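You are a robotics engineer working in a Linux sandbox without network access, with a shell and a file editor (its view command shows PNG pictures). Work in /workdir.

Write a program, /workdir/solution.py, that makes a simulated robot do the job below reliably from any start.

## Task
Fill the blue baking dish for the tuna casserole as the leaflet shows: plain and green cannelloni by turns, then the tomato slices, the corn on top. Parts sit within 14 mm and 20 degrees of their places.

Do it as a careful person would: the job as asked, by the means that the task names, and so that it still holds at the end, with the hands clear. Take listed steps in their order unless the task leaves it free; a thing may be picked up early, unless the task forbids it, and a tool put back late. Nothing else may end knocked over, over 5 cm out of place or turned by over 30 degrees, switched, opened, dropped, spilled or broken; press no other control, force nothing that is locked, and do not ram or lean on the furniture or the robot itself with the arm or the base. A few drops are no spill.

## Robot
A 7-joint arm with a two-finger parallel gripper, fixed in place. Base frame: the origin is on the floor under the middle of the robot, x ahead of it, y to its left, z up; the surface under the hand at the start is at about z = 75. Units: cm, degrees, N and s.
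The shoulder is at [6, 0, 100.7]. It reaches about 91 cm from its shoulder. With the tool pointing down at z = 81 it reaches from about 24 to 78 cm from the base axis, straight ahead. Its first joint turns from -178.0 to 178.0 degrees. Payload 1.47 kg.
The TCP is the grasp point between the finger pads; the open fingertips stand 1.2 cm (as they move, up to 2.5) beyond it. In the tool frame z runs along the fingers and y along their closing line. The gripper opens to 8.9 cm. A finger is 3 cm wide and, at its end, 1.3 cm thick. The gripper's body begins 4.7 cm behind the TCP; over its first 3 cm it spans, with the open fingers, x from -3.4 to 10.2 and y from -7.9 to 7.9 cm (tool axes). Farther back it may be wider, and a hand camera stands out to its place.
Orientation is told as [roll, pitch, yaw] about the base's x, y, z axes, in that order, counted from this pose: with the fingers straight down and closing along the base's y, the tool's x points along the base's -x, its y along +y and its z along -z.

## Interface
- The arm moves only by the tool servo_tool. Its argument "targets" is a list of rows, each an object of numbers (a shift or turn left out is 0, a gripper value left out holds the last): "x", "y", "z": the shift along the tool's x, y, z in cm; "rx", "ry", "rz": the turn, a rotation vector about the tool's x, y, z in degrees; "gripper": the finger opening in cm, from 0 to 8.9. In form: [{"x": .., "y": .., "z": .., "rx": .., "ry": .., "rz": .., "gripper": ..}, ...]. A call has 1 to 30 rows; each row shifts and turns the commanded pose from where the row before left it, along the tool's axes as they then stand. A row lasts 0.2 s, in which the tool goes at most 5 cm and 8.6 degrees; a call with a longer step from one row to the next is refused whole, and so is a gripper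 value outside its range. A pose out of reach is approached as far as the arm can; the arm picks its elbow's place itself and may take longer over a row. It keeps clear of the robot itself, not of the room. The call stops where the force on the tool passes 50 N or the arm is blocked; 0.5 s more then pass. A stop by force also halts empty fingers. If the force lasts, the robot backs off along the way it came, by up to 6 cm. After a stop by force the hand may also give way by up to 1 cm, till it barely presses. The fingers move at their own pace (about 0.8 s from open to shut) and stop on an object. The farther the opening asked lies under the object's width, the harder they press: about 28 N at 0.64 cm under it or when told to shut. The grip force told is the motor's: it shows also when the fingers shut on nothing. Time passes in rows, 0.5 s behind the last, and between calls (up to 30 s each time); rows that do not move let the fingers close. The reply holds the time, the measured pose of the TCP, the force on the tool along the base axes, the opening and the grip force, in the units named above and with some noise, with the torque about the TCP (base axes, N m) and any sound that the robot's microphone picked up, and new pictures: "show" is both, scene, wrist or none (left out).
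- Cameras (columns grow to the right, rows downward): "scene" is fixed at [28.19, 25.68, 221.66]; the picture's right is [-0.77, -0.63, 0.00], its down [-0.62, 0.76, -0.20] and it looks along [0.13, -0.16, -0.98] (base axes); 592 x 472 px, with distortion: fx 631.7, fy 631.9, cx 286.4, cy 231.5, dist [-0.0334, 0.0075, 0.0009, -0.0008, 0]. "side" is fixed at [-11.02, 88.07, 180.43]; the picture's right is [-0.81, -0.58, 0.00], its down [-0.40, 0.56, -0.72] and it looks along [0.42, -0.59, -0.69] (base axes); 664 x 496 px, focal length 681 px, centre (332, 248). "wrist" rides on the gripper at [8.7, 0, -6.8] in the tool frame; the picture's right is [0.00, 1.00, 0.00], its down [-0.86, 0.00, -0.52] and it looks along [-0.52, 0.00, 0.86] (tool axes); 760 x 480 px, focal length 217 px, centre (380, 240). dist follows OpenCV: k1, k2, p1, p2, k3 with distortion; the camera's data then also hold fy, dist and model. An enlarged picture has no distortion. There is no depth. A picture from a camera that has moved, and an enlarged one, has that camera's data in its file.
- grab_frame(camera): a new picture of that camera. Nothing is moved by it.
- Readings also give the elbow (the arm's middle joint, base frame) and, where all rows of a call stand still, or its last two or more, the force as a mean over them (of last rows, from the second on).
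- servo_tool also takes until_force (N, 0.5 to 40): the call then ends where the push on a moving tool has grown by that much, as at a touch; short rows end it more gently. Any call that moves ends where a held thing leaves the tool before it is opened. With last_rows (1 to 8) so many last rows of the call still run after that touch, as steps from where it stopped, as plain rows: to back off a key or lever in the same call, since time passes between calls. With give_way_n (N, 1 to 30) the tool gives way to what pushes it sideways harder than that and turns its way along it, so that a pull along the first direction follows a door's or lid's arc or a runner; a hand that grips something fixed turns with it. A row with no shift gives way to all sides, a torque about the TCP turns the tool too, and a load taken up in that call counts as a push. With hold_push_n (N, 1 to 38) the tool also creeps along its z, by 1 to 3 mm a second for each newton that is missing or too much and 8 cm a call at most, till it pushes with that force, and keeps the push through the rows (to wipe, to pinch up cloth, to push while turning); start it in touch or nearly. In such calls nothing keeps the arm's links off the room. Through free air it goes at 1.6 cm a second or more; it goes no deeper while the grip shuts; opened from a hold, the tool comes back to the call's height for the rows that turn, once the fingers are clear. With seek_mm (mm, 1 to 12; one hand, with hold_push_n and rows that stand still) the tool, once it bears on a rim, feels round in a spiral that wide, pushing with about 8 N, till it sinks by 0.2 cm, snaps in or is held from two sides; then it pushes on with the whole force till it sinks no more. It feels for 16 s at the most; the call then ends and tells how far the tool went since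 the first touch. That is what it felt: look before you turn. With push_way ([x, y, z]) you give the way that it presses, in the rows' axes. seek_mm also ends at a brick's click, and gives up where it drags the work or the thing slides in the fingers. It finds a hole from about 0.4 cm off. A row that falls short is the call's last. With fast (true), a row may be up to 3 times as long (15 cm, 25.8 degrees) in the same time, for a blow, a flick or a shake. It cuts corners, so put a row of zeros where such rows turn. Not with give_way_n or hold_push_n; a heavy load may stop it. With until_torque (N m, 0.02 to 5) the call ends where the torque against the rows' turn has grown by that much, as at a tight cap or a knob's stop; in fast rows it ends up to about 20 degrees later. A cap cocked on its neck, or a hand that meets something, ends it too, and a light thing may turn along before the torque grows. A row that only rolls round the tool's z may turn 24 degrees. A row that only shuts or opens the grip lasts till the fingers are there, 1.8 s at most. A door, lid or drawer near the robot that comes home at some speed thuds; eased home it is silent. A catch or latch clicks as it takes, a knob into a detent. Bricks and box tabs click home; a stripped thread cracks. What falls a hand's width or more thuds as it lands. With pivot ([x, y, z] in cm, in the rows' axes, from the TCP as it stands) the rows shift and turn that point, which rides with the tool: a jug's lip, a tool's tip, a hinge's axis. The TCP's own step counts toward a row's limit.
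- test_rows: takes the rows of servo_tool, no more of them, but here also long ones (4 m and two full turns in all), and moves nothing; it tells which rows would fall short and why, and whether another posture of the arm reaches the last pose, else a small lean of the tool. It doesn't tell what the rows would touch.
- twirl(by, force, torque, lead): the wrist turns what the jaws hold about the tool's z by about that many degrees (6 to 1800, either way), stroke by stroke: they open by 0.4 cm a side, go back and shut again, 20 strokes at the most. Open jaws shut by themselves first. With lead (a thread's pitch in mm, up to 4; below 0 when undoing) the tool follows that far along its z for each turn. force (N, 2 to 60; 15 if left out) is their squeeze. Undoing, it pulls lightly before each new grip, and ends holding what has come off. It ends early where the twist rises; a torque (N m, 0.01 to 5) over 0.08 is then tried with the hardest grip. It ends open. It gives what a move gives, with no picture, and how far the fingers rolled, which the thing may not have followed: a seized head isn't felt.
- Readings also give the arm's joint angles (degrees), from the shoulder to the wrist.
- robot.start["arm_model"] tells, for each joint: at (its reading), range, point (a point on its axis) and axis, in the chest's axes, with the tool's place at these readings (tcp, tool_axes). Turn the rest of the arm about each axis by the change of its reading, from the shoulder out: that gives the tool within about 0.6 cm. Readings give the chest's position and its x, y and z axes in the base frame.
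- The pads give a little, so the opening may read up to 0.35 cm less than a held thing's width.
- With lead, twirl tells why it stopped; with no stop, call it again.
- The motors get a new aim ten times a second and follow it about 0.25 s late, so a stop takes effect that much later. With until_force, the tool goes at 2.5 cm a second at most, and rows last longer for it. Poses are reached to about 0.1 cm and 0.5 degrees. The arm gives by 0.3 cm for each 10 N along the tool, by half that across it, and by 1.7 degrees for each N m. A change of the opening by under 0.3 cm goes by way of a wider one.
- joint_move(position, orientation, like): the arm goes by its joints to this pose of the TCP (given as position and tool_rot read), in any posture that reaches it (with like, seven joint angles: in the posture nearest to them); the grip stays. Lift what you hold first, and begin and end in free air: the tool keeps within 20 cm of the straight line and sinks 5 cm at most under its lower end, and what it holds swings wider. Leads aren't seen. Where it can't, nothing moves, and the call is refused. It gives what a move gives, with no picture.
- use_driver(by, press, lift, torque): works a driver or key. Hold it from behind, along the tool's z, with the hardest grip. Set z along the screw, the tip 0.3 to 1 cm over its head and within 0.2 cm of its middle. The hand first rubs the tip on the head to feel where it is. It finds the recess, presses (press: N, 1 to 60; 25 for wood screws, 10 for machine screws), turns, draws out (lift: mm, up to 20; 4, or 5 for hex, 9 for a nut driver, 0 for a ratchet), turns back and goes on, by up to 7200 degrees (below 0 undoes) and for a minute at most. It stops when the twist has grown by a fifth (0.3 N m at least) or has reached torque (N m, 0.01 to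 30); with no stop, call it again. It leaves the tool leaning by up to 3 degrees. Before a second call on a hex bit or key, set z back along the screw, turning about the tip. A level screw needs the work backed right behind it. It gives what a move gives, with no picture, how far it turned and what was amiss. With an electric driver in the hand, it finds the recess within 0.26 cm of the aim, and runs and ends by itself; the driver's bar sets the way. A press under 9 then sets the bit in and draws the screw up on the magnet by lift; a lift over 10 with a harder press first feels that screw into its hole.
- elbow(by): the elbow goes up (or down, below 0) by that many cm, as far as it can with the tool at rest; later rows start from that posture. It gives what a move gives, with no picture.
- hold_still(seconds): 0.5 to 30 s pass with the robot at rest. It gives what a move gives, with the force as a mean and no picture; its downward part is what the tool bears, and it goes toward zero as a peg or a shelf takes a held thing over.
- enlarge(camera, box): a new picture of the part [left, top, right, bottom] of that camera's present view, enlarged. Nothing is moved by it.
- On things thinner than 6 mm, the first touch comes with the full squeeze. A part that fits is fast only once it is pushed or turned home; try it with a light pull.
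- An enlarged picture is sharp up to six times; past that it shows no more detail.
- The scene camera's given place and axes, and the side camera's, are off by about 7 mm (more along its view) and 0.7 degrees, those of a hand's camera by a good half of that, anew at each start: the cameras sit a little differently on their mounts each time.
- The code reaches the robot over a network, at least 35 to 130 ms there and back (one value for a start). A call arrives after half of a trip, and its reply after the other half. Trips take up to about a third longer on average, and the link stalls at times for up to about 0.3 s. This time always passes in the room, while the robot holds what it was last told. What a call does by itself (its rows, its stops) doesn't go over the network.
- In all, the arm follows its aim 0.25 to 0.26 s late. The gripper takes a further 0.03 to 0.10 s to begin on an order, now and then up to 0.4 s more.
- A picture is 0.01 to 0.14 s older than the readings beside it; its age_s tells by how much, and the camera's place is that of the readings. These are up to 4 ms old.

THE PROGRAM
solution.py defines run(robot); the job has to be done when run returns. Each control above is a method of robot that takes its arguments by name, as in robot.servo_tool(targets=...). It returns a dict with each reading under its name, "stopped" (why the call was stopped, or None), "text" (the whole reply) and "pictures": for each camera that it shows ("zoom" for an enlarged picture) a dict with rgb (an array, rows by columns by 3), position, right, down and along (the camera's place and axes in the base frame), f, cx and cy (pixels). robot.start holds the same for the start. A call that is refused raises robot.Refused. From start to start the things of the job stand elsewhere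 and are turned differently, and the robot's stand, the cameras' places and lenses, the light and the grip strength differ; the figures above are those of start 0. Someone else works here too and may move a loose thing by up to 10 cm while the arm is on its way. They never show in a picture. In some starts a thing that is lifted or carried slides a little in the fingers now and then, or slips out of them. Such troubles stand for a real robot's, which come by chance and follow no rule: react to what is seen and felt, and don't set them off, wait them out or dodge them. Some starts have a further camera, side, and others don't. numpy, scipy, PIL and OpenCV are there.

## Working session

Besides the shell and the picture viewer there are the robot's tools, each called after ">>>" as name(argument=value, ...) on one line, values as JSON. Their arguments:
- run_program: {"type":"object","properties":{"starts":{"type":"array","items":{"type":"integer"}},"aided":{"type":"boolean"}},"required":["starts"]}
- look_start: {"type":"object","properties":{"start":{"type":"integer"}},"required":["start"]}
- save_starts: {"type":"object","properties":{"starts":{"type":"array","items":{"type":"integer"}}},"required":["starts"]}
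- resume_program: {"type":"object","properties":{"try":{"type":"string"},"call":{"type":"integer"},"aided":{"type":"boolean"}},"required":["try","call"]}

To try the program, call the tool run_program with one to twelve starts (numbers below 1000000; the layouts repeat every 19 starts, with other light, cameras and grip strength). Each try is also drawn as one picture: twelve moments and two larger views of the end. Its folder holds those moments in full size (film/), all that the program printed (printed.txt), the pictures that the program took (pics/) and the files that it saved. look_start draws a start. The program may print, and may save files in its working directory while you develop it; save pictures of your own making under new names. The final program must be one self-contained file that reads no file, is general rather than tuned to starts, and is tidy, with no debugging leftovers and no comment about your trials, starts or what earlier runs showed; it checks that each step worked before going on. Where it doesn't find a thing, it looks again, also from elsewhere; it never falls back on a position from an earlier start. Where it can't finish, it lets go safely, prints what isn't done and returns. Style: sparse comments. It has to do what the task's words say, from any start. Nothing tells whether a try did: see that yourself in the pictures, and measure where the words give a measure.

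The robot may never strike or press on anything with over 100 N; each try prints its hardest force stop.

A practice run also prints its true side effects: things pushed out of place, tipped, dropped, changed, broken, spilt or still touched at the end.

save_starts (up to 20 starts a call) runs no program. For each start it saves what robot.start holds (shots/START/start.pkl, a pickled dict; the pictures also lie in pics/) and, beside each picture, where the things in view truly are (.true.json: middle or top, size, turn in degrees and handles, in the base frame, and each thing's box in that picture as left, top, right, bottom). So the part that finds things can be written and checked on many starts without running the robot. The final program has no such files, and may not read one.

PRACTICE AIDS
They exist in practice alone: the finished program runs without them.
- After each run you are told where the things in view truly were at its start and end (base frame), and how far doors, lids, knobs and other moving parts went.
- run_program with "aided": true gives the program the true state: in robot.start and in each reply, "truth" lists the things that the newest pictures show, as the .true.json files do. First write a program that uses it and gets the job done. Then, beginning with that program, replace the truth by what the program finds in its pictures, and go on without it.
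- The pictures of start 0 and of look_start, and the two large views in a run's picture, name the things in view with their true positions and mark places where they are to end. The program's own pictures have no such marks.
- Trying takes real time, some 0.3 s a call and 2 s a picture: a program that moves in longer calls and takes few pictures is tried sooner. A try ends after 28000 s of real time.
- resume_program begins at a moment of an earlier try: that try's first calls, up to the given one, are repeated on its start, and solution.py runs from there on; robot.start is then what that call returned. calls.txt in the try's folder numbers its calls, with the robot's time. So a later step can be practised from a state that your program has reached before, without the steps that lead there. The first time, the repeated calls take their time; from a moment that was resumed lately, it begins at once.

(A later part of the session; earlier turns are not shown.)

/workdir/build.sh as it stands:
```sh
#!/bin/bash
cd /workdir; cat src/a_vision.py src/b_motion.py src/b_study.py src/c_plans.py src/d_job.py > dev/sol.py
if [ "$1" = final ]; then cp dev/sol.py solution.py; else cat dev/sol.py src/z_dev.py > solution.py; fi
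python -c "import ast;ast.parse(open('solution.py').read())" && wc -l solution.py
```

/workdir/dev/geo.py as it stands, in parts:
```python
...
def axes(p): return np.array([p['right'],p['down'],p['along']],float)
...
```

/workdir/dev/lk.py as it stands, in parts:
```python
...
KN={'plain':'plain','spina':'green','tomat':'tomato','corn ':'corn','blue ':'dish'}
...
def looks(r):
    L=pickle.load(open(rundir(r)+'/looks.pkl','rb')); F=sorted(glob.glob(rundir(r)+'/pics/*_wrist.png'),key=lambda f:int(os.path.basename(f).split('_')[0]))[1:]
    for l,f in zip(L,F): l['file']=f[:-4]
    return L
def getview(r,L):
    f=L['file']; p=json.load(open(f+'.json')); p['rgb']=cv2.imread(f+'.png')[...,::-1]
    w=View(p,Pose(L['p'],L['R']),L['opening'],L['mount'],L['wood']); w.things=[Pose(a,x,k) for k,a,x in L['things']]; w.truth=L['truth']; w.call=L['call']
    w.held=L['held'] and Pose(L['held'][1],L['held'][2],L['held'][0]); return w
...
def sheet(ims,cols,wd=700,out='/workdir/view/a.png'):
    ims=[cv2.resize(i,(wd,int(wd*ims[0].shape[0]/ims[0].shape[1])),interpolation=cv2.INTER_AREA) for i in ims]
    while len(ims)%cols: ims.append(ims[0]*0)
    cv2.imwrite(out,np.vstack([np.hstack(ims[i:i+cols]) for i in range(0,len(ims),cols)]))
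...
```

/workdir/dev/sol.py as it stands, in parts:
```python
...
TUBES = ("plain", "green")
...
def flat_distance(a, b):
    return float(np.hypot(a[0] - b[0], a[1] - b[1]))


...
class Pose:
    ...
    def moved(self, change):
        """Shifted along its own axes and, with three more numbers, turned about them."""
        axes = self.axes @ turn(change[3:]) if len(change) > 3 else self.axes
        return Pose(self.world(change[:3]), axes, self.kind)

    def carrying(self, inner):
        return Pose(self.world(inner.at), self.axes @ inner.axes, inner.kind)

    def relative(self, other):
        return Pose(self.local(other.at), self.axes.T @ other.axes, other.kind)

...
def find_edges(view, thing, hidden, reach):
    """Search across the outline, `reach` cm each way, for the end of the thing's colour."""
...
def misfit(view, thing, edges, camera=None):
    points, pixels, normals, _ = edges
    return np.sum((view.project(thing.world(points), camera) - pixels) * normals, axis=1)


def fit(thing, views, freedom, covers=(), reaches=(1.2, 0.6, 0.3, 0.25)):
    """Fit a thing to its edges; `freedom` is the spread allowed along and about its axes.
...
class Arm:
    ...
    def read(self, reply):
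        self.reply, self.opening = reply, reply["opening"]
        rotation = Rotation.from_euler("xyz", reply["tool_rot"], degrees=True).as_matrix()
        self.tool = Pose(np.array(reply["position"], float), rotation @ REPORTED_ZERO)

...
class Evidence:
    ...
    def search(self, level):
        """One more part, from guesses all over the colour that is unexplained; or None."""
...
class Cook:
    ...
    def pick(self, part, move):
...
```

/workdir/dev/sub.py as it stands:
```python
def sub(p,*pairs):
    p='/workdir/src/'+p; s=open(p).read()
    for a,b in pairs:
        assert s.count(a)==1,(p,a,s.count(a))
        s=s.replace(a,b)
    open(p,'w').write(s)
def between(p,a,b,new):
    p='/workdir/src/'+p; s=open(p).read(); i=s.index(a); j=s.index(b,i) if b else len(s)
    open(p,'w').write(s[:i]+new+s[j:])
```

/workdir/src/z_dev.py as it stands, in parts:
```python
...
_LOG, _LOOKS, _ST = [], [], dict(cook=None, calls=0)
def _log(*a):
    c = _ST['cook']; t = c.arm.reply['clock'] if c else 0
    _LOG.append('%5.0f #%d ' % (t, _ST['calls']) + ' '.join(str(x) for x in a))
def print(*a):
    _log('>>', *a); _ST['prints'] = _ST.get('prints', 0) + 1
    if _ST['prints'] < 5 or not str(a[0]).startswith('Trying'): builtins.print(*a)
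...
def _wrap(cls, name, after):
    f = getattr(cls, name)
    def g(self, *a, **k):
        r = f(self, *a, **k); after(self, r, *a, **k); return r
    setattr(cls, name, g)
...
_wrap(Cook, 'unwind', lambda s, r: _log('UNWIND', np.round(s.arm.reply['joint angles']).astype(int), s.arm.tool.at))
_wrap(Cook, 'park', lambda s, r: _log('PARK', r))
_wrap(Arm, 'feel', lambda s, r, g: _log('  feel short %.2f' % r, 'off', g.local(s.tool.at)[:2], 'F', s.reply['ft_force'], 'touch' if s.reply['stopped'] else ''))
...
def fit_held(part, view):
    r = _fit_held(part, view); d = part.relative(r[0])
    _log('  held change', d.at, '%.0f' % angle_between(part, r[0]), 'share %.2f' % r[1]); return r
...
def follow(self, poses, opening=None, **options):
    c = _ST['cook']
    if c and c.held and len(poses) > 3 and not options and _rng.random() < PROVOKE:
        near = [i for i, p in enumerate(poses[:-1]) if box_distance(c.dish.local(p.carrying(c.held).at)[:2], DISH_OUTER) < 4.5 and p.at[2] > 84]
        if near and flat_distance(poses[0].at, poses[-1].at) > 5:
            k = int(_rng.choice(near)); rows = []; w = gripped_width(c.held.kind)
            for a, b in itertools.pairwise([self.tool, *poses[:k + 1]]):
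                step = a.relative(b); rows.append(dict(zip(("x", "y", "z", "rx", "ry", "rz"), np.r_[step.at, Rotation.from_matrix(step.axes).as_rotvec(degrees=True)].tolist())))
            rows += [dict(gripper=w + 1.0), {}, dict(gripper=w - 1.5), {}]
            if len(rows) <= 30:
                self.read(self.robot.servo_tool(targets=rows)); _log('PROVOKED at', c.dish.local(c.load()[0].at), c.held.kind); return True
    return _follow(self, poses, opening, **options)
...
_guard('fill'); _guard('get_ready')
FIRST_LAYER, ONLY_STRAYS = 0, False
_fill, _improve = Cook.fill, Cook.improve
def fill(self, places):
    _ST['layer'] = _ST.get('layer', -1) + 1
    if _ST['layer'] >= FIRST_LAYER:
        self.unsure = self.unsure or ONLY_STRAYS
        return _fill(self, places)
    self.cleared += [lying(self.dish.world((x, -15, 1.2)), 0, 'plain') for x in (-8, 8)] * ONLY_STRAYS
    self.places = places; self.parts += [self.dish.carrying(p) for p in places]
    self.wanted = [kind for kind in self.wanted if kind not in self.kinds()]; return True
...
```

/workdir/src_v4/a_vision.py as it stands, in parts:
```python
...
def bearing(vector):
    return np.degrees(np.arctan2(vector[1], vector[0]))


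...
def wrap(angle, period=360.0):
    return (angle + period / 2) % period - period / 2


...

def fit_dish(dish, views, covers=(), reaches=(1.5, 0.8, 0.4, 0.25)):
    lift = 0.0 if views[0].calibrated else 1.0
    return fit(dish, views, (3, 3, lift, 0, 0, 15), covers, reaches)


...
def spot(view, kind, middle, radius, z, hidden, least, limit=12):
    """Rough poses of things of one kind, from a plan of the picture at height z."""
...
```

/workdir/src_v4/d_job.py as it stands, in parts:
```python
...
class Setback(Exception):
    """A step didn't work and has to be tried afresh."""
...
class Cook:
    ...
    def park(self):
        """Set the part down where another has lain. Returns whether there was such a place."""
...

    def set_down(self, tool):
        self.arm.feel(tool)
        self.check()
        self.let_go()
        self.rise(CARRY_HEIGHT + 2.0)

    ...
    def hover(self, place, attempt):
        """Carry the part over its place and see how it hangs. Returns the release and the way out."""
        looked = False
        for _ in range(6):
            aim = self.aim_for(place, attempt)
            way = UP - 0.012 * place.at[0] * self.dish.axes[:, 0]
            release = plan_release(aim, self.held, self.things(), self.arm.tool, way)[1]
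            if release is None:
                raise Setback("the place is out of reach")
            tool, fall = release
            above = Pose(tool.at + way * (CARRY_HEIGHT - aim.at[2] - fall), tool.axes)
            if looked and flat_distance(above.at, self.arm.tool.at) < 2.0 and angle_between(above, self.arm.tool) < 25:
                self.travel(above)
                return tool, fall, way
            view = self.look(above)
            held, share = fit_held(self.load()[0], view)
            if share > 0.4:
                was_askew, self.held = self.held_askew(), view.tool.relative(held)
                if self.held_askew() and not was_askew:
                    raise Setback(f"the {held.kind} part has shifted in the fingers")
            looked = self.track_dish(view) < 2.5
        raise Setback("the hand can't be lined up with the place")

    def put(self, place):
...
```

View /workdir/view/a.png

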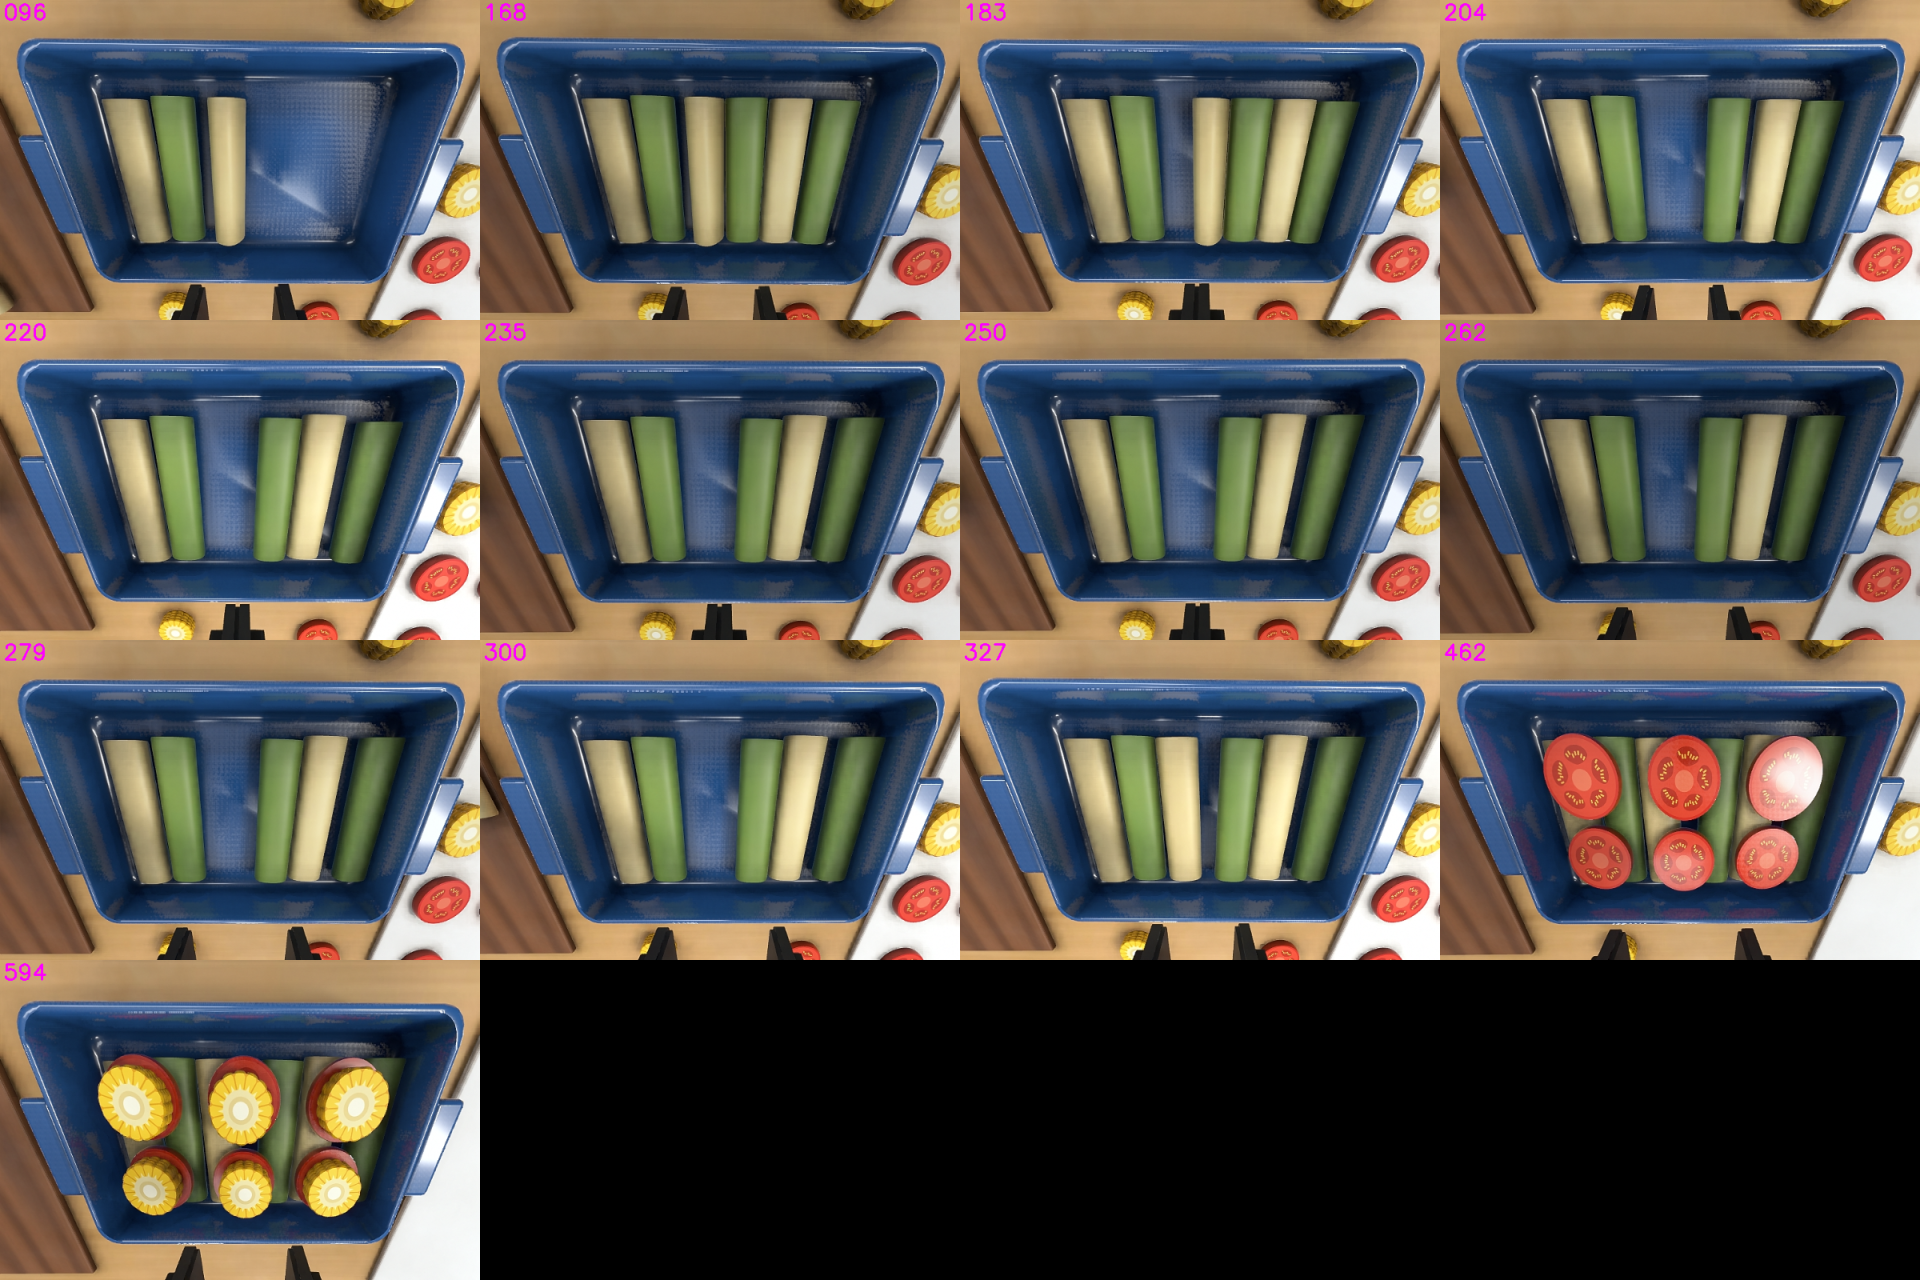

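```bash
cd /workdir/dev; cat > t.py <<'E'
from lk import *
d='/workdir/runs/032_start3003/pics/'
F=[f for f in sorted(glob.glob(d+'*_wrist.png'),key=lambda f:int(os.path.basename(f).split('_')[0])) if 62<=int(os.path.basename(f).split('_')[0])<=125]
ims=[]
for f in F[:16]:
    im=cv2.imread(f)[60:400,130:630].copy(); cv2.putText(im,os.path.basename(f)[:3],(4,24),0,.9,(255,0,255),2); ims.append(im)
sheet(ims,4,480)
E
python t.py; sed -n 55,125p ../runs/032_start3003/calls.txt | tr '\n' ' ' | sed 's/servo_tool//g'
```

```text
55 183.2 s  56 184.0 s  57 203.3 s  58 204.1 s  59 211.5 s  60 212.4 s  61 219.4 s  62 220.2 s  63 223.2 s  64 224.5 s  65 225.5 s  66 226.7 s  67 229.1 s  68 229.9 s  69 232.0 s  70 232.8 s  71 237.4 s  72 238.6 s  73 240.0 s  74 241.0 s  75 241.8 s  76 244.8 s enlarge 77 246.2 s  78 246.9 s  79 247.7 s enlarge 80 249.5 s  81 250.2 s  82 250.9 s enlarge 83 283.5 s  84 285.0 s  85 290.6 s  86 291.4 s  87 296.7 s  88 297.5 s  89 300.4 s  90 301.8 s  91 302.8 s  92 304.0 s  93 306.6 s  94 307.4 s  95 309.1 s  96 309.9 s  97 314.6 s  98 315.8 s  99 317.0 s  100 318.1 s  101 318.9 s  102 326.2 s  103 327.7 s  104 332.3 s  105 333.1 s  106 337.0 s  107 337.8 s  108 340.8 s  109 342.1 s  110 343.1 s  111 344.3 s  112 347.7 s  113 349.2 s  114 350.9 s  115 351.6 s  116 356.0 s  117 357.2 s  118 358.6 s  119 359.7 s  120 360.5 s  121 369.5 s  122 370.3 s  123 373.6 s  124 374.4 s  125 378.6 s  
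```

View /workdir/view/a.png

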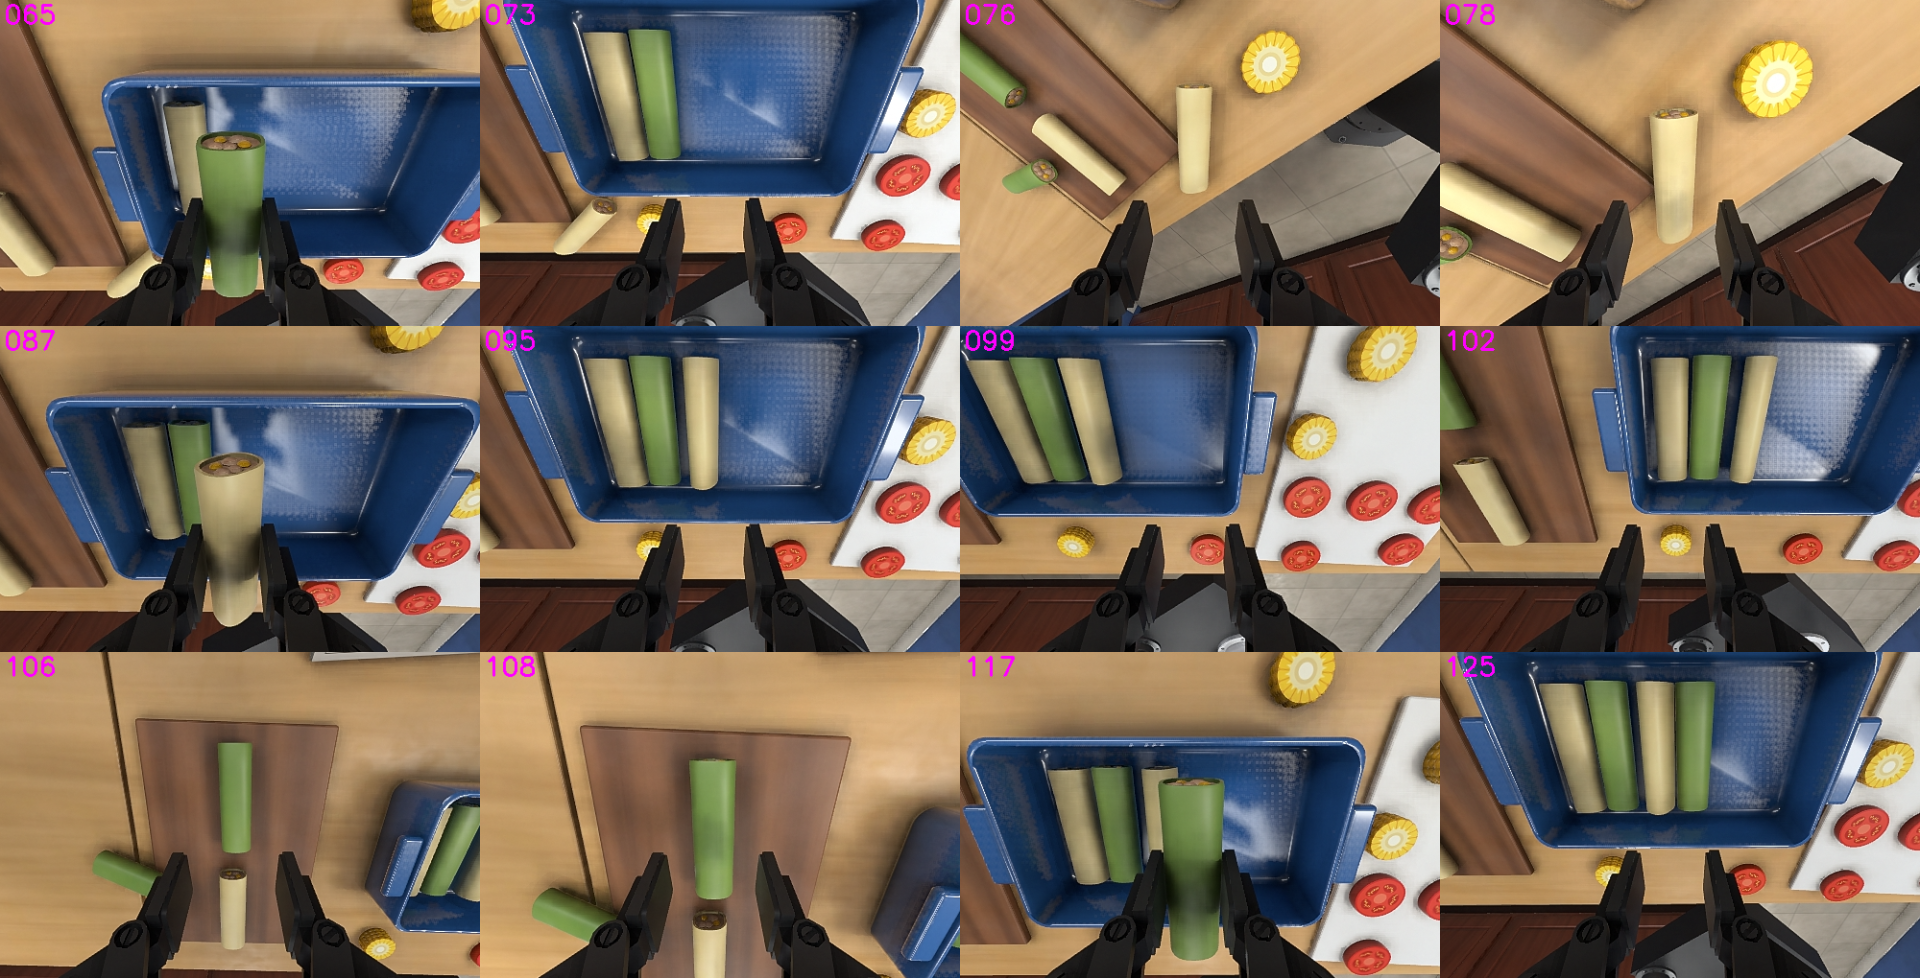

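```bash
cd /workdir/dev; python - <<'E'
import glob,re,numpy as np,collections
H=collections.Counter(); rows=[]
for d in sorted(glob.glob('../runs/0[123]*/log.txt')):
    st=int(d.split('start')[1].split('/')[0]); L=open(d).read().split('\n'); pick=None
    for i,l in enumerate(L):
        if ' PICK ' in l: pick=l
        m=re.search(r'grip 1.60 -> ([\d.]+) ([\d.]+)',l)
        if m and pick:
            o=float(m[1]); k=pick.split()[3]; H[k,round(o,2)]+=1
            t=re.search(r'tilt (\d+)/(\S+)',pick); tt=t and float(t[2]); tt=tt and min(tt,180-tt)
            nxt=[x for x in L[i:i+25] if ' SEE' in x or 'PARK' in x][:1]
            if (tt and tt>20) or o>3.17 or 2.5<o<2.98: rows.append((st%19,d[8:21],k,o,m[2],t and t[0],re.search(r'post (\[[^\]]*\])',pick)[1],nxt and nxt[0][-45:]))
for k in ('plain','green'): print(k,sorted((o,n) for (kk,o),n in H.items() if kk==k))
for r in sorted(rows,key=lambda r:r[:2]): print(*r)
E
```

```text
plain [(1.57, 3), (1.58, 1), (1.59, 2), (1.6, 2), (1.61, 2), (1.62, 2), (2.42, 1), (2.63, 1), (2.64, 1), (2.73, 1), (2.88, 1), (2.92, 1), (2.98, 1), (3.01, 1), (3.02, 1), (3.04, 3), (3.05, 8), (3.06, 16), (3.07, 21), (3.08, 32), (3.09, 27), (3.1, 23), (3.11, 25), (3.12, 16), (3.13, 11), (3.14, 13), (3.15, 8), (3.16, 7), (3.17, 4), (3.18, 1), (3.2, 1)]
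green [(1.58, 1), (1.59, 1), (1.6, 1), (1.62, 1), (2.53, 1), (2.55, 1), (2.59, 1), (2.7, 1), (2.74, 1), (2.8, 1), (3.02, 2), (3.03, 1), (3.05, 7), (3.06, 18), (3.07, 35), (3.08, 41), (3.09, 25), (3.1, 22), (3.11, 17), (3.12, 16), (3.13, 10), (3.14, 9), (3.15, 5), (3.16, 4), (3.17, 2), (3.18, 3), (3.19, 1), (3.2, 1)]
1 010_start58/l plain 3.02 28.3 tilt 0/34 [ 48. -94.   0.   7.]    83 #38 SEE p-0.1,0.1,-0.0/1(0.2)
1 013_start77/l plain 3.04 22.1 tilt 0/34 [ 48. -94.   0.   7.]    96 #38 SEE p-0.0,-0.1,-0.0/0(0.0)
1 014_start96/l plain 3.04 27.5 tilt 2/34 [ 48. -95.   0.   7.]  g0.1,-0.1,-0.0/2(0.1) p-0.2,-0.0,-0.0/0(0.2)
1 028_start2015 plain 3.11 28.0 tilt 1/33 [49. 86.  0.  0.] ) g-0.2,-0.3,-0.0/4(0.2) p0.7,0.1,-0.0/1(0.8)
1 030_start2034 plain 3.07 27.8 tilt 1/32 [ 48. -93.  -0.   7.] g-0.4,-0.1,-0.0/3(0.3) p-0.7,-0.2,-0.0/1(0.7)
3 020_start1086 green 3.18 21.0 tilt 0/0 [ 41. -20.  -0.  -7.] SEE p0.3,0.2,-0.0/2(0.4) g0.2,0.1,-0.0/0(0.3)
3 020_start98/l green 3.18 27.6 tilt 0/0 [ 41. -20.  -0.  -7.] EE p0.4,0.1,-0.0/4(0.4) g1.0,-0.0,-0.0/1(1.0)
4 022_start1030 plain 2.64 26.5 tilt 82/98 [ 43. -13. -29. -21.]   128 #47 PARK False
4 022_start1030 plain 2.42 27.0 tilt 60/63 [ 47.  -0. -17.  17.]   170 #69 PARK False
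4 022_start1030 plain 2.73 28.0 tilt 0/117 [48. -1.  0.  0.]   220 #95 PARK False
4 031_start2056 plain 3.18 27.7 tilt 6/12 [ 46. -71.   5.   2.]  g0.1,-0.2,-0.0/3(0.1) p-0.1,-0.1,-0.0/1(0.2)
5 031_start2057 plain 2.88 19.7 tilt 1/0 [25. 68. -7. -1.] 6) g0.2,-0.2,-0.0/2(0.3) p0.3,0.1,-0.0/2(0.4)
6 012_start63/l plain 3.11 28.1 tilt 16/29 [ 46. -17.  -4.  -4.]  p-0.4,0.0,-0.0/1(0.4) g-0.4,-0.1,-0.0/1(0.3)
6 012_start63/l plain 1.57 0.2 tilt 11/25 [ 52. -18.   8.   8.]  p-0.4,0.1,-0.0/0(0.4) g-0.4,-0.1,-0.0/1(0.3)
6 012_start63/l plain 1.57 0.1 tilt 5/25 [ 47. -20.  10.  10.]  p-0.4,0.1,-0.0/1(0.4) g-0.4,-0.1,-0.0/0(0.3)
6 012_start63/l plain 1.6 0.1 tilt 4/25 [ 52. -19.  -3.  -3.] []
6 028_start2020 plain 3.2 27.7 tilt 7/11 [ 61. -23.  -2.  -6.]  g-0.0,-0.0,-0.0/0(0.2) p0.4,-0.0,-0.0/1(0.3)
7 012_start64/l plain 2.63 26.2 tilt 0/0 [ 36. -42.   0.   0.]    77 #35 PARK True
7 012_start64/l green 2.55 22.9 tilt 2/0 [ 34.  97. -26.   1.] ) g-0.1,0.1,-0.0/2(0.2) g-3.1,1.3,-0.0/1(3.4)
7 012_start64/l green 2.53 22.5 tilt 2/0 [ 34.  98. -26.   3.] ) g-0.0,0.1,-0.0/2(0.2) g-3.3,1.2,-0.0/2(3.5)
7 012_start64/l green 2.59 24.7 tilt 2/0 [ 34.  97. -23.  -5.] ) g-0.0,0.1,-0.0/2(0.2) g-3.4,0.9,-0.0/1(3.5)
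7 030_start2040 plain 2.92 27.6 tilt 0/0 [ 36. -42.   0.   0.]    85 #39 SEE p0.3,0.0,-0.0/2(0.3)
8 010_start65/l green 3.18 28.2 tilt 2/180 [ 33. -16.  20.  -7.]   234 #129 PARK True
12 013_start88/l green 2.8 25.0 tilt 4/16 [ 77. -76.   8.  12.]   300 #132 PARK True
12 020_start1095 green 2.74 28.2 tilt 0/0 [ 49. -36.   1.  24.]   967 #280 PARK True
12 029_start2026 green 2.7 28.0 tilt 5/16 [ 77. -77.   9.  12.]   271 #132 PARK True
14 022_start1097 green 3.1 24.7 tilt 23/23 [45.  2.  0. 19.]   283 #115 PARK True
14 022_start1097 green 3.07 24.9 tilt 27/26 [45.  4. 25.  3.]   603 #242 PARK True
17 013_start93/l green 3.19 27.6 tilt 1/0 [ 65. -51.  22. -22.]   276 #133 PARK True
17 031_start2050 green 3.2 27.4 tilt 1/0 [ 65. -51.  22. -22.]   313 #131 PARK True
```

```bash
cd /workdir/dev; cat > t.py <<'E'
from lk import *
from multiprocessing import Pool
def roll_of(part,w):
    out=[]
    for r in (0,-35,35):
        p,s=fit(part.moved(np.array([0,0,0,r,0,0])),[w],(0.6,0.15,0.4,25,4,1.5),reaches=(0.5,0.3,0.25,0.25))
        u=part.relative(p).axes[:,2]; e=find_edges(w,p,w.hand,.25); m=abs(misfit(w,p,e))
        out.append((np.degrees(np.arctan2(-u[1],u[2])),s,np.minimum(m,3).mean() if len(m) else 9))
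    return out
def job(r):
    R=[]
    for l in looks(r):
        if 'file' not in l or not l['held'] or l['held'][0] not in TUBES or l['p'][2]>92: continue
        w=getview(r,l); p,s=fit_held(w.tool.carrying(w.held),w)
        t=[t for t in w.truth or [] if KN.get(t['name'][:5])==p.kind and flat_distance(t['centre'],p.at)<2 and t['centre'][2]>80]
        tt=min(t[0]['tilt'],180-t[0]['tilt']) if t else -1
        R.append((r[-13:],l['call'],p.kind,tt,p.tilt,s,roll_of(p,w)))
    return R
runs=sorted(glob.glob('/workdir/runs/02[89]*')+glob.glob('/workdir/runs/03[01]*'))+['/workdir/runs/014_start96','/workdir/runs/013_start77']
def safe(r):
    try: return job(r)
    except Exception as e: return []
with Pool(2) as Q: R=sum(Q.map(safe,runs,1),[])
pickle.dump(R,open('roll.pkl','wb'))
best=lambda r:min(r[6],key=lambda o:o[2])
print(len(R),np.percentile([abs(best(r)[0]) for r in R],[50,75,90,95,99]),np.percentile([abs(r[6][0][0]) for r in R],[50,75,90,95,99]))
for r in R:
    if abs(best(r)[0])>14 or r[3]-r[4]>8: print(*r[:3],'true %.0f fit %.0f share %.2f'%r[3:6],*['(%.0f %.2f %.2f)'%o for o in r[6]])
E
time python t.py
```

```text
220 [ 1.03  1.88  4.36  6.55 32.03] [ 0.98  1.8   3.24  4.79 20.02]
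028_start2015 107 plain true 33 fit 0 share 0.80 (21 0.93 0.59) (-29 0.72 1.08) (33 0.95 0.28)
028_start2020 106 plain true 12 fit 0 share 0.98 (8 0.93 0.48) (2 0.93 0.69) (16 0.93 0.46)
029_start2018 106 plain true 12 fit 1 share 0.97 (9 0.95 0.33) (-22 0.75 1.10) (14 0.90 0.39)
029_start2032 145 green true 12 fit 4 share 0.98 (6 0.95 0.36) (-5 0.93 0.71) (11 0.95 0.36)
030_start2034 126 plain true 33 fit 1 share 0.78 (-25 0.88 0.41) (-32 0.90 0.40) (21 0.72 1.18)
031_start2056 108 plain true 11 fit 0 share 0.95 (7 0.95 0.33) (-3 0.95 0.58) (13 0.90 0.36)
031_start2058 68 plain true 10 fit 0 share 0.95 (7 0.97 0.27) (0 0.97 0.44) (14 0.95 0.51)
s/014_start96 115 plain true 37 fit 0 share 0.74 (-15 0.82 0.90) (-35 0.92 0.42) (17 0.68 1.29)
s/013_start77 30 plain true 34 fit 0 share 0.72 (-26 0.87 0.53) (-32 0.89 0.43) (22 0.64 1.30)
real	0m55.260s
user	1m14.011s
sys	0m4.138s
```

```bash
cd /workdir; cp solution.py dev/final_032.py; cd dev; cat > e.py <<'E'
from sub import *
sub('a_vision.py',('''def fit_dish(''','''def held_roll(tube, view, share):
    """The angle by which a held tube is rolled, if that clearly betters this share; else 0."""
    rolled, better = max((fit(tube.moved(np.array([0, 0, 0, roll, 0, 0])), [view], (0.6, 0.15, 0.4, 25, 4, 1.5),
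                              reaches=(0.5, 0.3, 0.25, 0.25)) for roll in (-35, 35)), key=lambda result: result[1])
    roll = wrap(bearing(tube.relative(rolled).axes[1:, 1]), 180)
    return roll if abs(roll) > 22 and better > max(0.8, share + 0.06) else 0.0


def fit_dish('''))
sub('d_job.py',('''                    raise Setback(f"the {held.kind} part has shifted in the fingers")
''','''                    raise Setback(f"the {held.kind} part has shifted in the fingers")
                if held.kind in TUBES and (roll := held_roll(held, view, share)) and self.park_rolled(roll):
                    raise Setback(f"the {held.kind} part has to be gripped flat")
'''),
('''    def set_down(self, tool):''','''    def park_rolled(self, roll):
        """A rolled tube may tip on edge in the dish, so it is set down elsewhere if there is a place."""
        self.cleared = [spot for spot in self.cleared if flat_distance(spot.at, self.taken_from.at) > 4]
        level, self.held = self.held, self.held.moved(np.array([0, 0, 0, np.sign(roll) * 22, 0, 0]))
        if self.park():
            return True
        self.held = level
        return False

    def set_down(self, tool):'''))
sub('z_dev.py',("_wrap(Cook, 'park',","_wrap(Cook, 'park_rolled', lambda s, r, roll: _log('PARK ROLLED %.0f' % roll, r))\n_wrap(Cook, 'park',"))
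E
python e.py; cd ..; ./build.sh; cd dev; cat > t.py <<'E'
from lk import *
from multiprocessing import Pool
def job(r):
    R=[]
    for l in looks(r):
        if 'file' not in l or not l['held'] or l['held'][0] not in TUBES or l['p'][2]>92: continue
        w=getview(r,l); p,s=fit_held(w.tool.carrying(w.held),w)
        R.append((r[-13:],l['call'],p.kind,round(s,2),held_roll(p,w,s)))
    return R
runs=sorted(glob.glob('/workdir/runs/02[0-9]*')+glob.glob('/workdir/runs/03[01]*'))+['/workdir/runs/014_start96','/workdir/runs/013_start77']
def safe(r):
    try: return job(r)
    except Exception as e: return []
with Pool(2) as Q: R=sum(Q.map(safe,runs,1),[])
print(len(R)); print(*[r for r in R if r[4]],sep='\n')
E
time python t.py
```

```text
1898 solution.py
284
('028_start2015', 107, 'plain', 0.8, np.float64(32.5458512014842))
('030_start2034', 126, 'plain', 0.78, np.float64(-32.04604555298264))
('s/014_start96', 115, 'plain', 0.74, np.float64(-34.55585522295467))
('s/013_start77', 30, 'plain', 0.72, np.float64(-31.943263761592434))
real	0m57.419s
user	1m24.583s
sys	0m6.147s
```

```bash
cd /workdir/dev; cat > e.py <<'E'
from sub import *
sub('z_dev.py',("""    if _ST['layer'] >= FIRST_LAYER:""","""    if _ST['layer'] > LAST_LAYER: self.places = places; return False
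    if _ST['layer'] >= FIRST_LAYER:"""),("FIRST_LAYER, ONLY_STRAYS = 0, False","FIRST_LAYER, LAST_LAYER, ONLY_STRAYS = 0, 0, False"))
E
python e.py; cd ..; ./build.sh
```

```text
1899 solution.py
```

>>> run_program(starts=[3003,2053,2072,2091,77], aided=true)

```text
start 3003: the program ran to its end; ended at 438 s after 168 calls; force stops 0; side effects: none; picture: runs/033_start3003/film.png
truly, at the start (base frame, cm): blue baking dish middle [27.0, 47.7, 78.1], turned -45.0 degrees; plain cannelloni middle [-12.2, 60.8, 76.2], turned -134.0 degrees; spinach cannelloni middle [-4.0, 71.9, 77.0], turned -153.0 degrees; plain cannelloni middle [0.6, 61.6, 77.2], turned -43.0 degrees; spinach cannelloni middle [10.3, 71.4, 77.2], turned -42.0 degrees; plain cannelloni middle [3.3, 48.5, 76.4], turned 89.0 degrees; spinach cannelloni middle [14.7, 67.0, 77.2], turned -44.0 degrees; tomato slice middle [21.7, 28.6, 75.5], turned -126.0 degrees; corn wheel middle [47.3, 35.5, 76.7], turned -127.0 degrees; tomato slice middle [36.0, 27.2, 76.3], turned 165.0 degrees; corn wheel middle [42.0, 49.3, 75.9], turned 53.0 degrees; tomato slice middle [30.4, 19.2, 76.3], turned -140.0 degrees; corn wheel middle [10.4, 42.6, 75.9], turned 7.0 degrees; tomato slice middle [41.1, 21.3, 76.3], turned 178.0 degrees; corn wheel middle [39.9, 33.4, 76.7], turned -136.0 degrees; tomato slice middle [40.8, 10.6, 76.3], turned 160.0 degrees
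truly, at the end (base frame, cm): blue baking dish middle [27.0, 47.7, 78.1], turned -45.0 degrees; plain cannelloni middle [25.8, 48.8, 76.8], turned 136.0 degrees; spinach cannelloni middle [32.8, 41.7, 76.8], turned 134.0 degrees; plain cannelloni middle [21.0, 53.5, 76.8], turned -45.0 degrees; spinach cannelloni middle [28.2, 46.5, 76.8], turned -44.0 degrees; plain cannelloni middle [30.5, 44.1, 76.8], turned 135.0 degrees; spinach cannelloni middle [23.4, 51.3, 76.8], turned -45.0 degrees; tomato slice middle [21.7, 28.6, 75.5], turned -126.0 degrees; corn wheel middle [47.3, 35.5, 76.7], turned -127.0 degrees; tomato slice middle [36.0, 27.2, 76.3], turned 165.0 degrees; corn wheel middle [42.0, 49.3, 75.9], turned 53.0 degrees; tomato slice middle [30.4, 19.2, 76.3], turned -140.0 degrees; corn wheel middle [10.4, 42.6, 75.9], turned 7.0 degrees; tomato slice middle [41.1, 21.3, 76.3], turned 178.0 degrees; corn wheel middle [39.9, 33.4, 76.7], turned -136.0 degrees; tomato slice middle [40.8, 10.6, 76.3], turned 160.0 degrees
Trying again: the plain part has to be gripped flat.
Not done: tomato slices (6 places), corn (6 places).

start 2053: the program ran to its end; ended at 506 s after 188 calls; force stops 0; side effects: none; picture: runs/033_start2053/film.png
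truly, at the start (base frame, cm): blue baking dish middle [27.0, 47.7, 78.1], turned -45.0 degrees; plain cannelloni middle [-12.2, 60.8, 76.2], turned -134.0 degrees; spinach cannelloni middle [-4.0, 71.9, 77.0], turned -153.0 degrees; plain cannelloni middle [0.6, 61.6, 77.2], turned -43.0 degrees; spinach cannelloni middle [10.3, 71.4, 77.2], turned -42.0 degrees; plain cannelloni middle [3.3, 48.5, 76.4], turned 89.0 degrees; spinach cannelloni middle [14.7, 67.0, 77.2], turned -44.0 degrees; tomato slice middle [21.7, 28.6, 75.5], turned -126.0 degrees; corn wheel middle [47.3, 35.5, 76.7], turned -127.0 degrees; tomato slice middle [36.0, 27.2, 76.3], turned 165.0 degrees; corn wheel middle [42.0, 49.3, 75.9], turned 53.0 degrees; tomato slice middle [30.4, 19.2, 76.3], turned -140.0 degrees; corn wheel middle [10.4, 42.6, 75.9], turned 7.0 degrees; tomato slice middle [41.1, 21.3, 76.3], turned 178.0 degrees; corn wheel middle [39.9, 33.4, 76.7], turned -136.0 degrees; tomato slice middle [40.8, 10.6, 76.3], turned 160.0 degrees
truly, at the end (base frame, cm): blue baking dish middle [27.0, 47.7, 78.1], turned -45.0 degrees; plain cannelloni middle [25.7, 48.8, 76.8], turned 135.0 degrees; spinach cannelloni middle [32.7, 41.7, 76.8], turned 135.0 degrees; plain cannelloni middle [21.0, 53.5, 76.8], turned -44.0 degrees; spinach cannelloni middle [28.2, 46.7, 76.8], turned -44.0 degrees; plain cannelloni middle [30.6, 44.3, 76.8], turned -45.0 degrees; spinach cannelloni middle [23.3, 51.2, 76.8], turned -45.0 degrees; tomato slice middle [21.7, 28.6, 75.5], turned -126.0 degrees; corn wheel middle [47.3, 35.5, 76.7], turned -127.0 degrees; tomato slice middle [36.0, 27.2, 76.3], turned 165.0 degrees; corn wheel middle [42.0, 49.3, 75.9], turned 53.0 degrees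; tomato slice middle [30.4, 19.2, 76.3], turned -140.0 degrees; corn wheel middle [10.4, 42.6, 75.9], turned 7.0 degrees; tomato slice middle [41.1, 21.3, 76.3], turned 178.0 degrees; corn wheel middle [39.9, 33.4, 76.7], turned -136.0 degrees; tomato slice middle [40.8, 10.6, 76.3], turned 160.0 degrees
Trying again: the plain part has to be gripped flat.
Trying again: the green part slipped out.
Not done: tomato slices (6 places), corn (6 places).

start 2072: the program ran to its end; ended at 416 s after 168 calls; force stops 0; side effects: none; picture: runs/033_start2072/film.png
truly, at the start (base frame, cm): blue baking dish middle [27.0, 47.7, 78.1], turned -45.0 degrees; plain cannelloni middle [-12.2, 60.8, 76.2], turned -134.0 degrees; spinach cannelloni middle [-4.0, 71.9, 77.0], turned -153.0 degrees; plain cannelloni middle [0.6, 61.6, 77.2], turned -43.0 degrees; spinach cannelloni middle [10.3, 71.4, 77.2], turned -42.0 degrees; plain cannelloni middle [3.3, 48.5, 76.4], turned 89.0 degrees; spinach cannelloni middle [14.7, 67.0, 77.2], turned -44.0 degrees; tomato slice middle [21.7, 28.6, 75.5], turned -126.0 degrees; corn wheel middle [47.3, 35.5, 76.7], turned -127.0 degrees; tomato slice middle [36.0, 27.2, 76.3], turned 165.0 degrees; corn wheel middle [42.0, 49.3, 75.9], turned 53.0 degrees; tomato slice middle [30.4, 19.2, 76.3], turned -140.0 degrees; corn wheel middle [10.4, 42.6, 75.9], turned 7.0 degrees; tomato slice middle [41.1, 21.3, 76.3], turned 178.0 degrees; corn wheel middle [39.9, 33.4, 76.7], turned -136.0 degrees; tomato slice middle [40.8, 10.6, 76.3], turned 160.0 degrees
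truly, at the end (base frame, cm): blue baking dish middle [27.0, 47.7, 78.1], turned -45.0 degrees; plain cannelloni middle [30.5, 44.1, 76.8], turned 135.0 degrees; spinach cannelloni middle [32.7, 41.8, 76.8], turned 135.0 degrees; plain cannelloni middle [21.0, 53.4, 76.8], turned -45.0 degrees; spinach cannelloni middle [28.2, 46.5, 76.8], turned -45.0 degrees; plain cannelloni middle [25.8, 48.7, 76.8], turned 136.0 degrees; spinach cannelloni middle [23.4, 51.0, 76.8], turned -44.0 degrees; tomato slice middle [21.7, 28.6, 75.5], turned -126.0 degrees; corn wheel middle [47.3, 35.5, 76.7], turned -127.0 degrees; tomato slice middle [36.0, 27.2, 76.3], turned 165.0 degrees; corn wheel middle [42.0, 49.3, 75.9], turned 53.0 degrees; tomato slice middle [30.4, 19.2, 76.3], turned -140.0 degrees; corn wheel middle [10.4, 42.6, 75.9], turned 7.0 degrees; tomato slice middle [41.1, 21.3, 76.3], turned 178.0 degrees; corn wheel middle [39.9, 33.4, 76.7], turned -136.0 degrees; tomato slice middle [40.8, 10.6, 76.3], turned 160.0 degrees
Trying again: the plain part has to be gripped flat.
Not done: tomato slices (6 places), corn (6 places).

start 2091: the program ran to its end; ended at 422 s after 167 calls; force stops 0; side effects: none; picture: runs/033_start2091/film.png
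truly, at the start (base frame, cm): blue baking dish middle [27.0, 47.7, 78.1], turned -45.0 degrees; plain cannelloni middle [-12.2, 60.8, 76.2], turned -134.0 degrees; spinach cannelloni middle [-4.0, 71.9, 77.0], turned -153.0 degrees; plain cannelloni middle [0.6, 61.6, 77.2], turned -43.0 degrees; spinach cannelloni middle [10.3, 71.4, 77.2], turned -42.0 degrees; plain cannelloni middle [3.3, 48.5, 76.4], turned 89.0 degrees; spinach cannelloni middle [14.7, 67.0, 77.2], turned -44.0 degrees; tomato slice middle [21.7, 28.6, 75.5], turned -126.0 degrees; corn wheel middle [47.3, 35.5, 76.7], turned -127.0 degrees; tomato slice middle [36.0, 27.2, 76.3], turned 165.0 degrees; corn wheel middle [42.0, 49.3, 75.9], turned 53.0 degrees; tomato slice middle [30.4, 19.2, 76.3], turned -140.0 degrees; corn wheel middle [10.4, 42.6, 75.9], turned 7.0 degrees; tomato slice middle [41.1, 21.3, 76.3], turned 178.0 degrees; corn wheel middle [39.9, 33.4, 76.7], turned -136.0 degrees; tomato slice middle [40.8, 10.6, 76.3], turned 160.0 degrees
truly, at the end (base frame, cm): blue baking dish middle [27.0, 47.7, 78.1], turned -45.0 degrees; plain cannelloni middle [30.4, 44.0, 76.8], turned 136.0 degrees; spinach cannelloni middle [32.7, 41.9, 76.8], turned 136.0 degrees; plain cannelloni middle [21.0, 53.3, 76.8], turned -44.0 degrees; spinach cannelloni middle [28.3, 46.5, 76.8], turned -45.0 degrees; plain cannelloni middle [25.7, 48.8, 76.8], turned 135.0 degrees; spinach cannelloni middle [23.6, 51.3, 76.8], turned -44.0 degrees; tomato slice middle [21.7, 28.6, 75.5], turned -126.0 degrees; corn wheel middle [47.3, 35.5, 76.7], turned -127.0 degrees; tomato slice middle [36.0, 27.2, 76.3], turned 165.0 degrees; corn wheel middle [42.0, 49.3, 75.9], turned 53.0 degrees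; tomato slice middle [30.4, 19.2, 76.3], turned -140.0 degrees; corn wheel middle [10.4, 42.6, 75.9], turned 7.0 degrees; tomato slice middle [41.1, 21.3, 76.3], turned 178.0 degrees; corn wheel middle [39.9, 33.4, 76.7], turned -136.0 degrees; tomato slice middle [40.8, 10.6, 76.3], turned 160.0 degrees
Trying again: the plain part has to be gripped flat.
Not done: tomato slices (6 places), corn (6 places).

start 77: the program ran to its end; ended at 457 s after 181 calls; force stops 0; side effects: none; picture: runs/033_start77/film.png
truly, at the start (base frame, cm): blue baking dish middle [27.0, 47.7, 78.1], turned -45.0 degrees; plain cannelloni middle [-12.2, 60.8, 76.2], turned -134.0 degrees; spinach cannelloni middle [-4.0, 71.9, 77.0], turned -153.0 degrees; plain cannelloni middle [0.6, 61.6, 77.2], turned -43.0 degrees; spinach cannelloni middle [10.3, 71.4, 77.2], turned -42.0 degrees; plain cannelloni middle [3.3, 48.5, 76.4], turned 89.0 degrees; spinach cannelloni middle [14.7, 67.0, 77.2], turned -44.0 degrees; tomato slice middle [21.7, 28.6, 75.5], turned -126.0 degrees; corn wheel middle [47.3, 35.5, 76.7], turned -127.0 degrees; tomato slice middle [36.0, 27.2, 76.3], turned 165.0 degrees; corn wheel middle [42.0, 49.3, 75.9], turned 53.0 degrees; tomato slice middle [30.4, 19.2, 76.3], turned -140.0 degrees; corn wheel middle [10.4, 42.6, 75.9], turned 7.0 degrees; tomato slice middle [41.1, 21.3, 76.3], turned 178.0 degrees; corn wheel middle [39.9, 33.4, 76.7], turned -136.0 degrees; tomato slice middle [40.8, 10.6, 76.3], turned 160.0 degrees
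truly, at the end (base frame, cm): blue baking dish middle [27.0, 47.7, 78.1], turned -45.0 degrees; plain cannelloni middle [30.6, 44.1, 76.8], turned 136.0 degrees; spinach cannelloni middle [28.4, 46.4, 76.8], turned 136.0 degrees; plain cannelloni middle [21.0, 53.6, 76.8], turned -45.0 degrees; spinach cannelloni middle [32.8, 41.7, 76.8], turned -44.0 degrees; plain cannelloni middle [26.0, 48.6, 76.8], turned 135.0 degrees; spinach cannelloni middle [23.5, 51.1, 76.8], turned -45.0 degrees; tomato slice middle [21.7, 28.6, 75.5], turned -126.0 degrees; corn wheel middle [47.3, 35.5, 76.7], turned -127.0 degrees; tomato slice middle [36.0, 27.2, 76.3], turned 165.0 degrees; corn wheel middle [42.0, 49.3, 75.9], turned 53.0 degrees; tomato slice middle [30.4, 19.2, 76.3], turned -140.0 degrees; corn wheel middle [10.4, 42.6, 75.9], turned 7.0 degrees; tomato slice middle [41.1, 21.3, 76.3], turned 178.0 degrees; corn wheel middle [39.9, 33.4, 76.7], turned -136.0 degrees; tomato slice middle [40.8, 10.6, 76.3], turned 160.0 degrees
Trying again: the plain part has to be gripped flat.
Trying again: the green part isn't where it was.
Not done: tomato slices (6 places), corn (6 places).
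```

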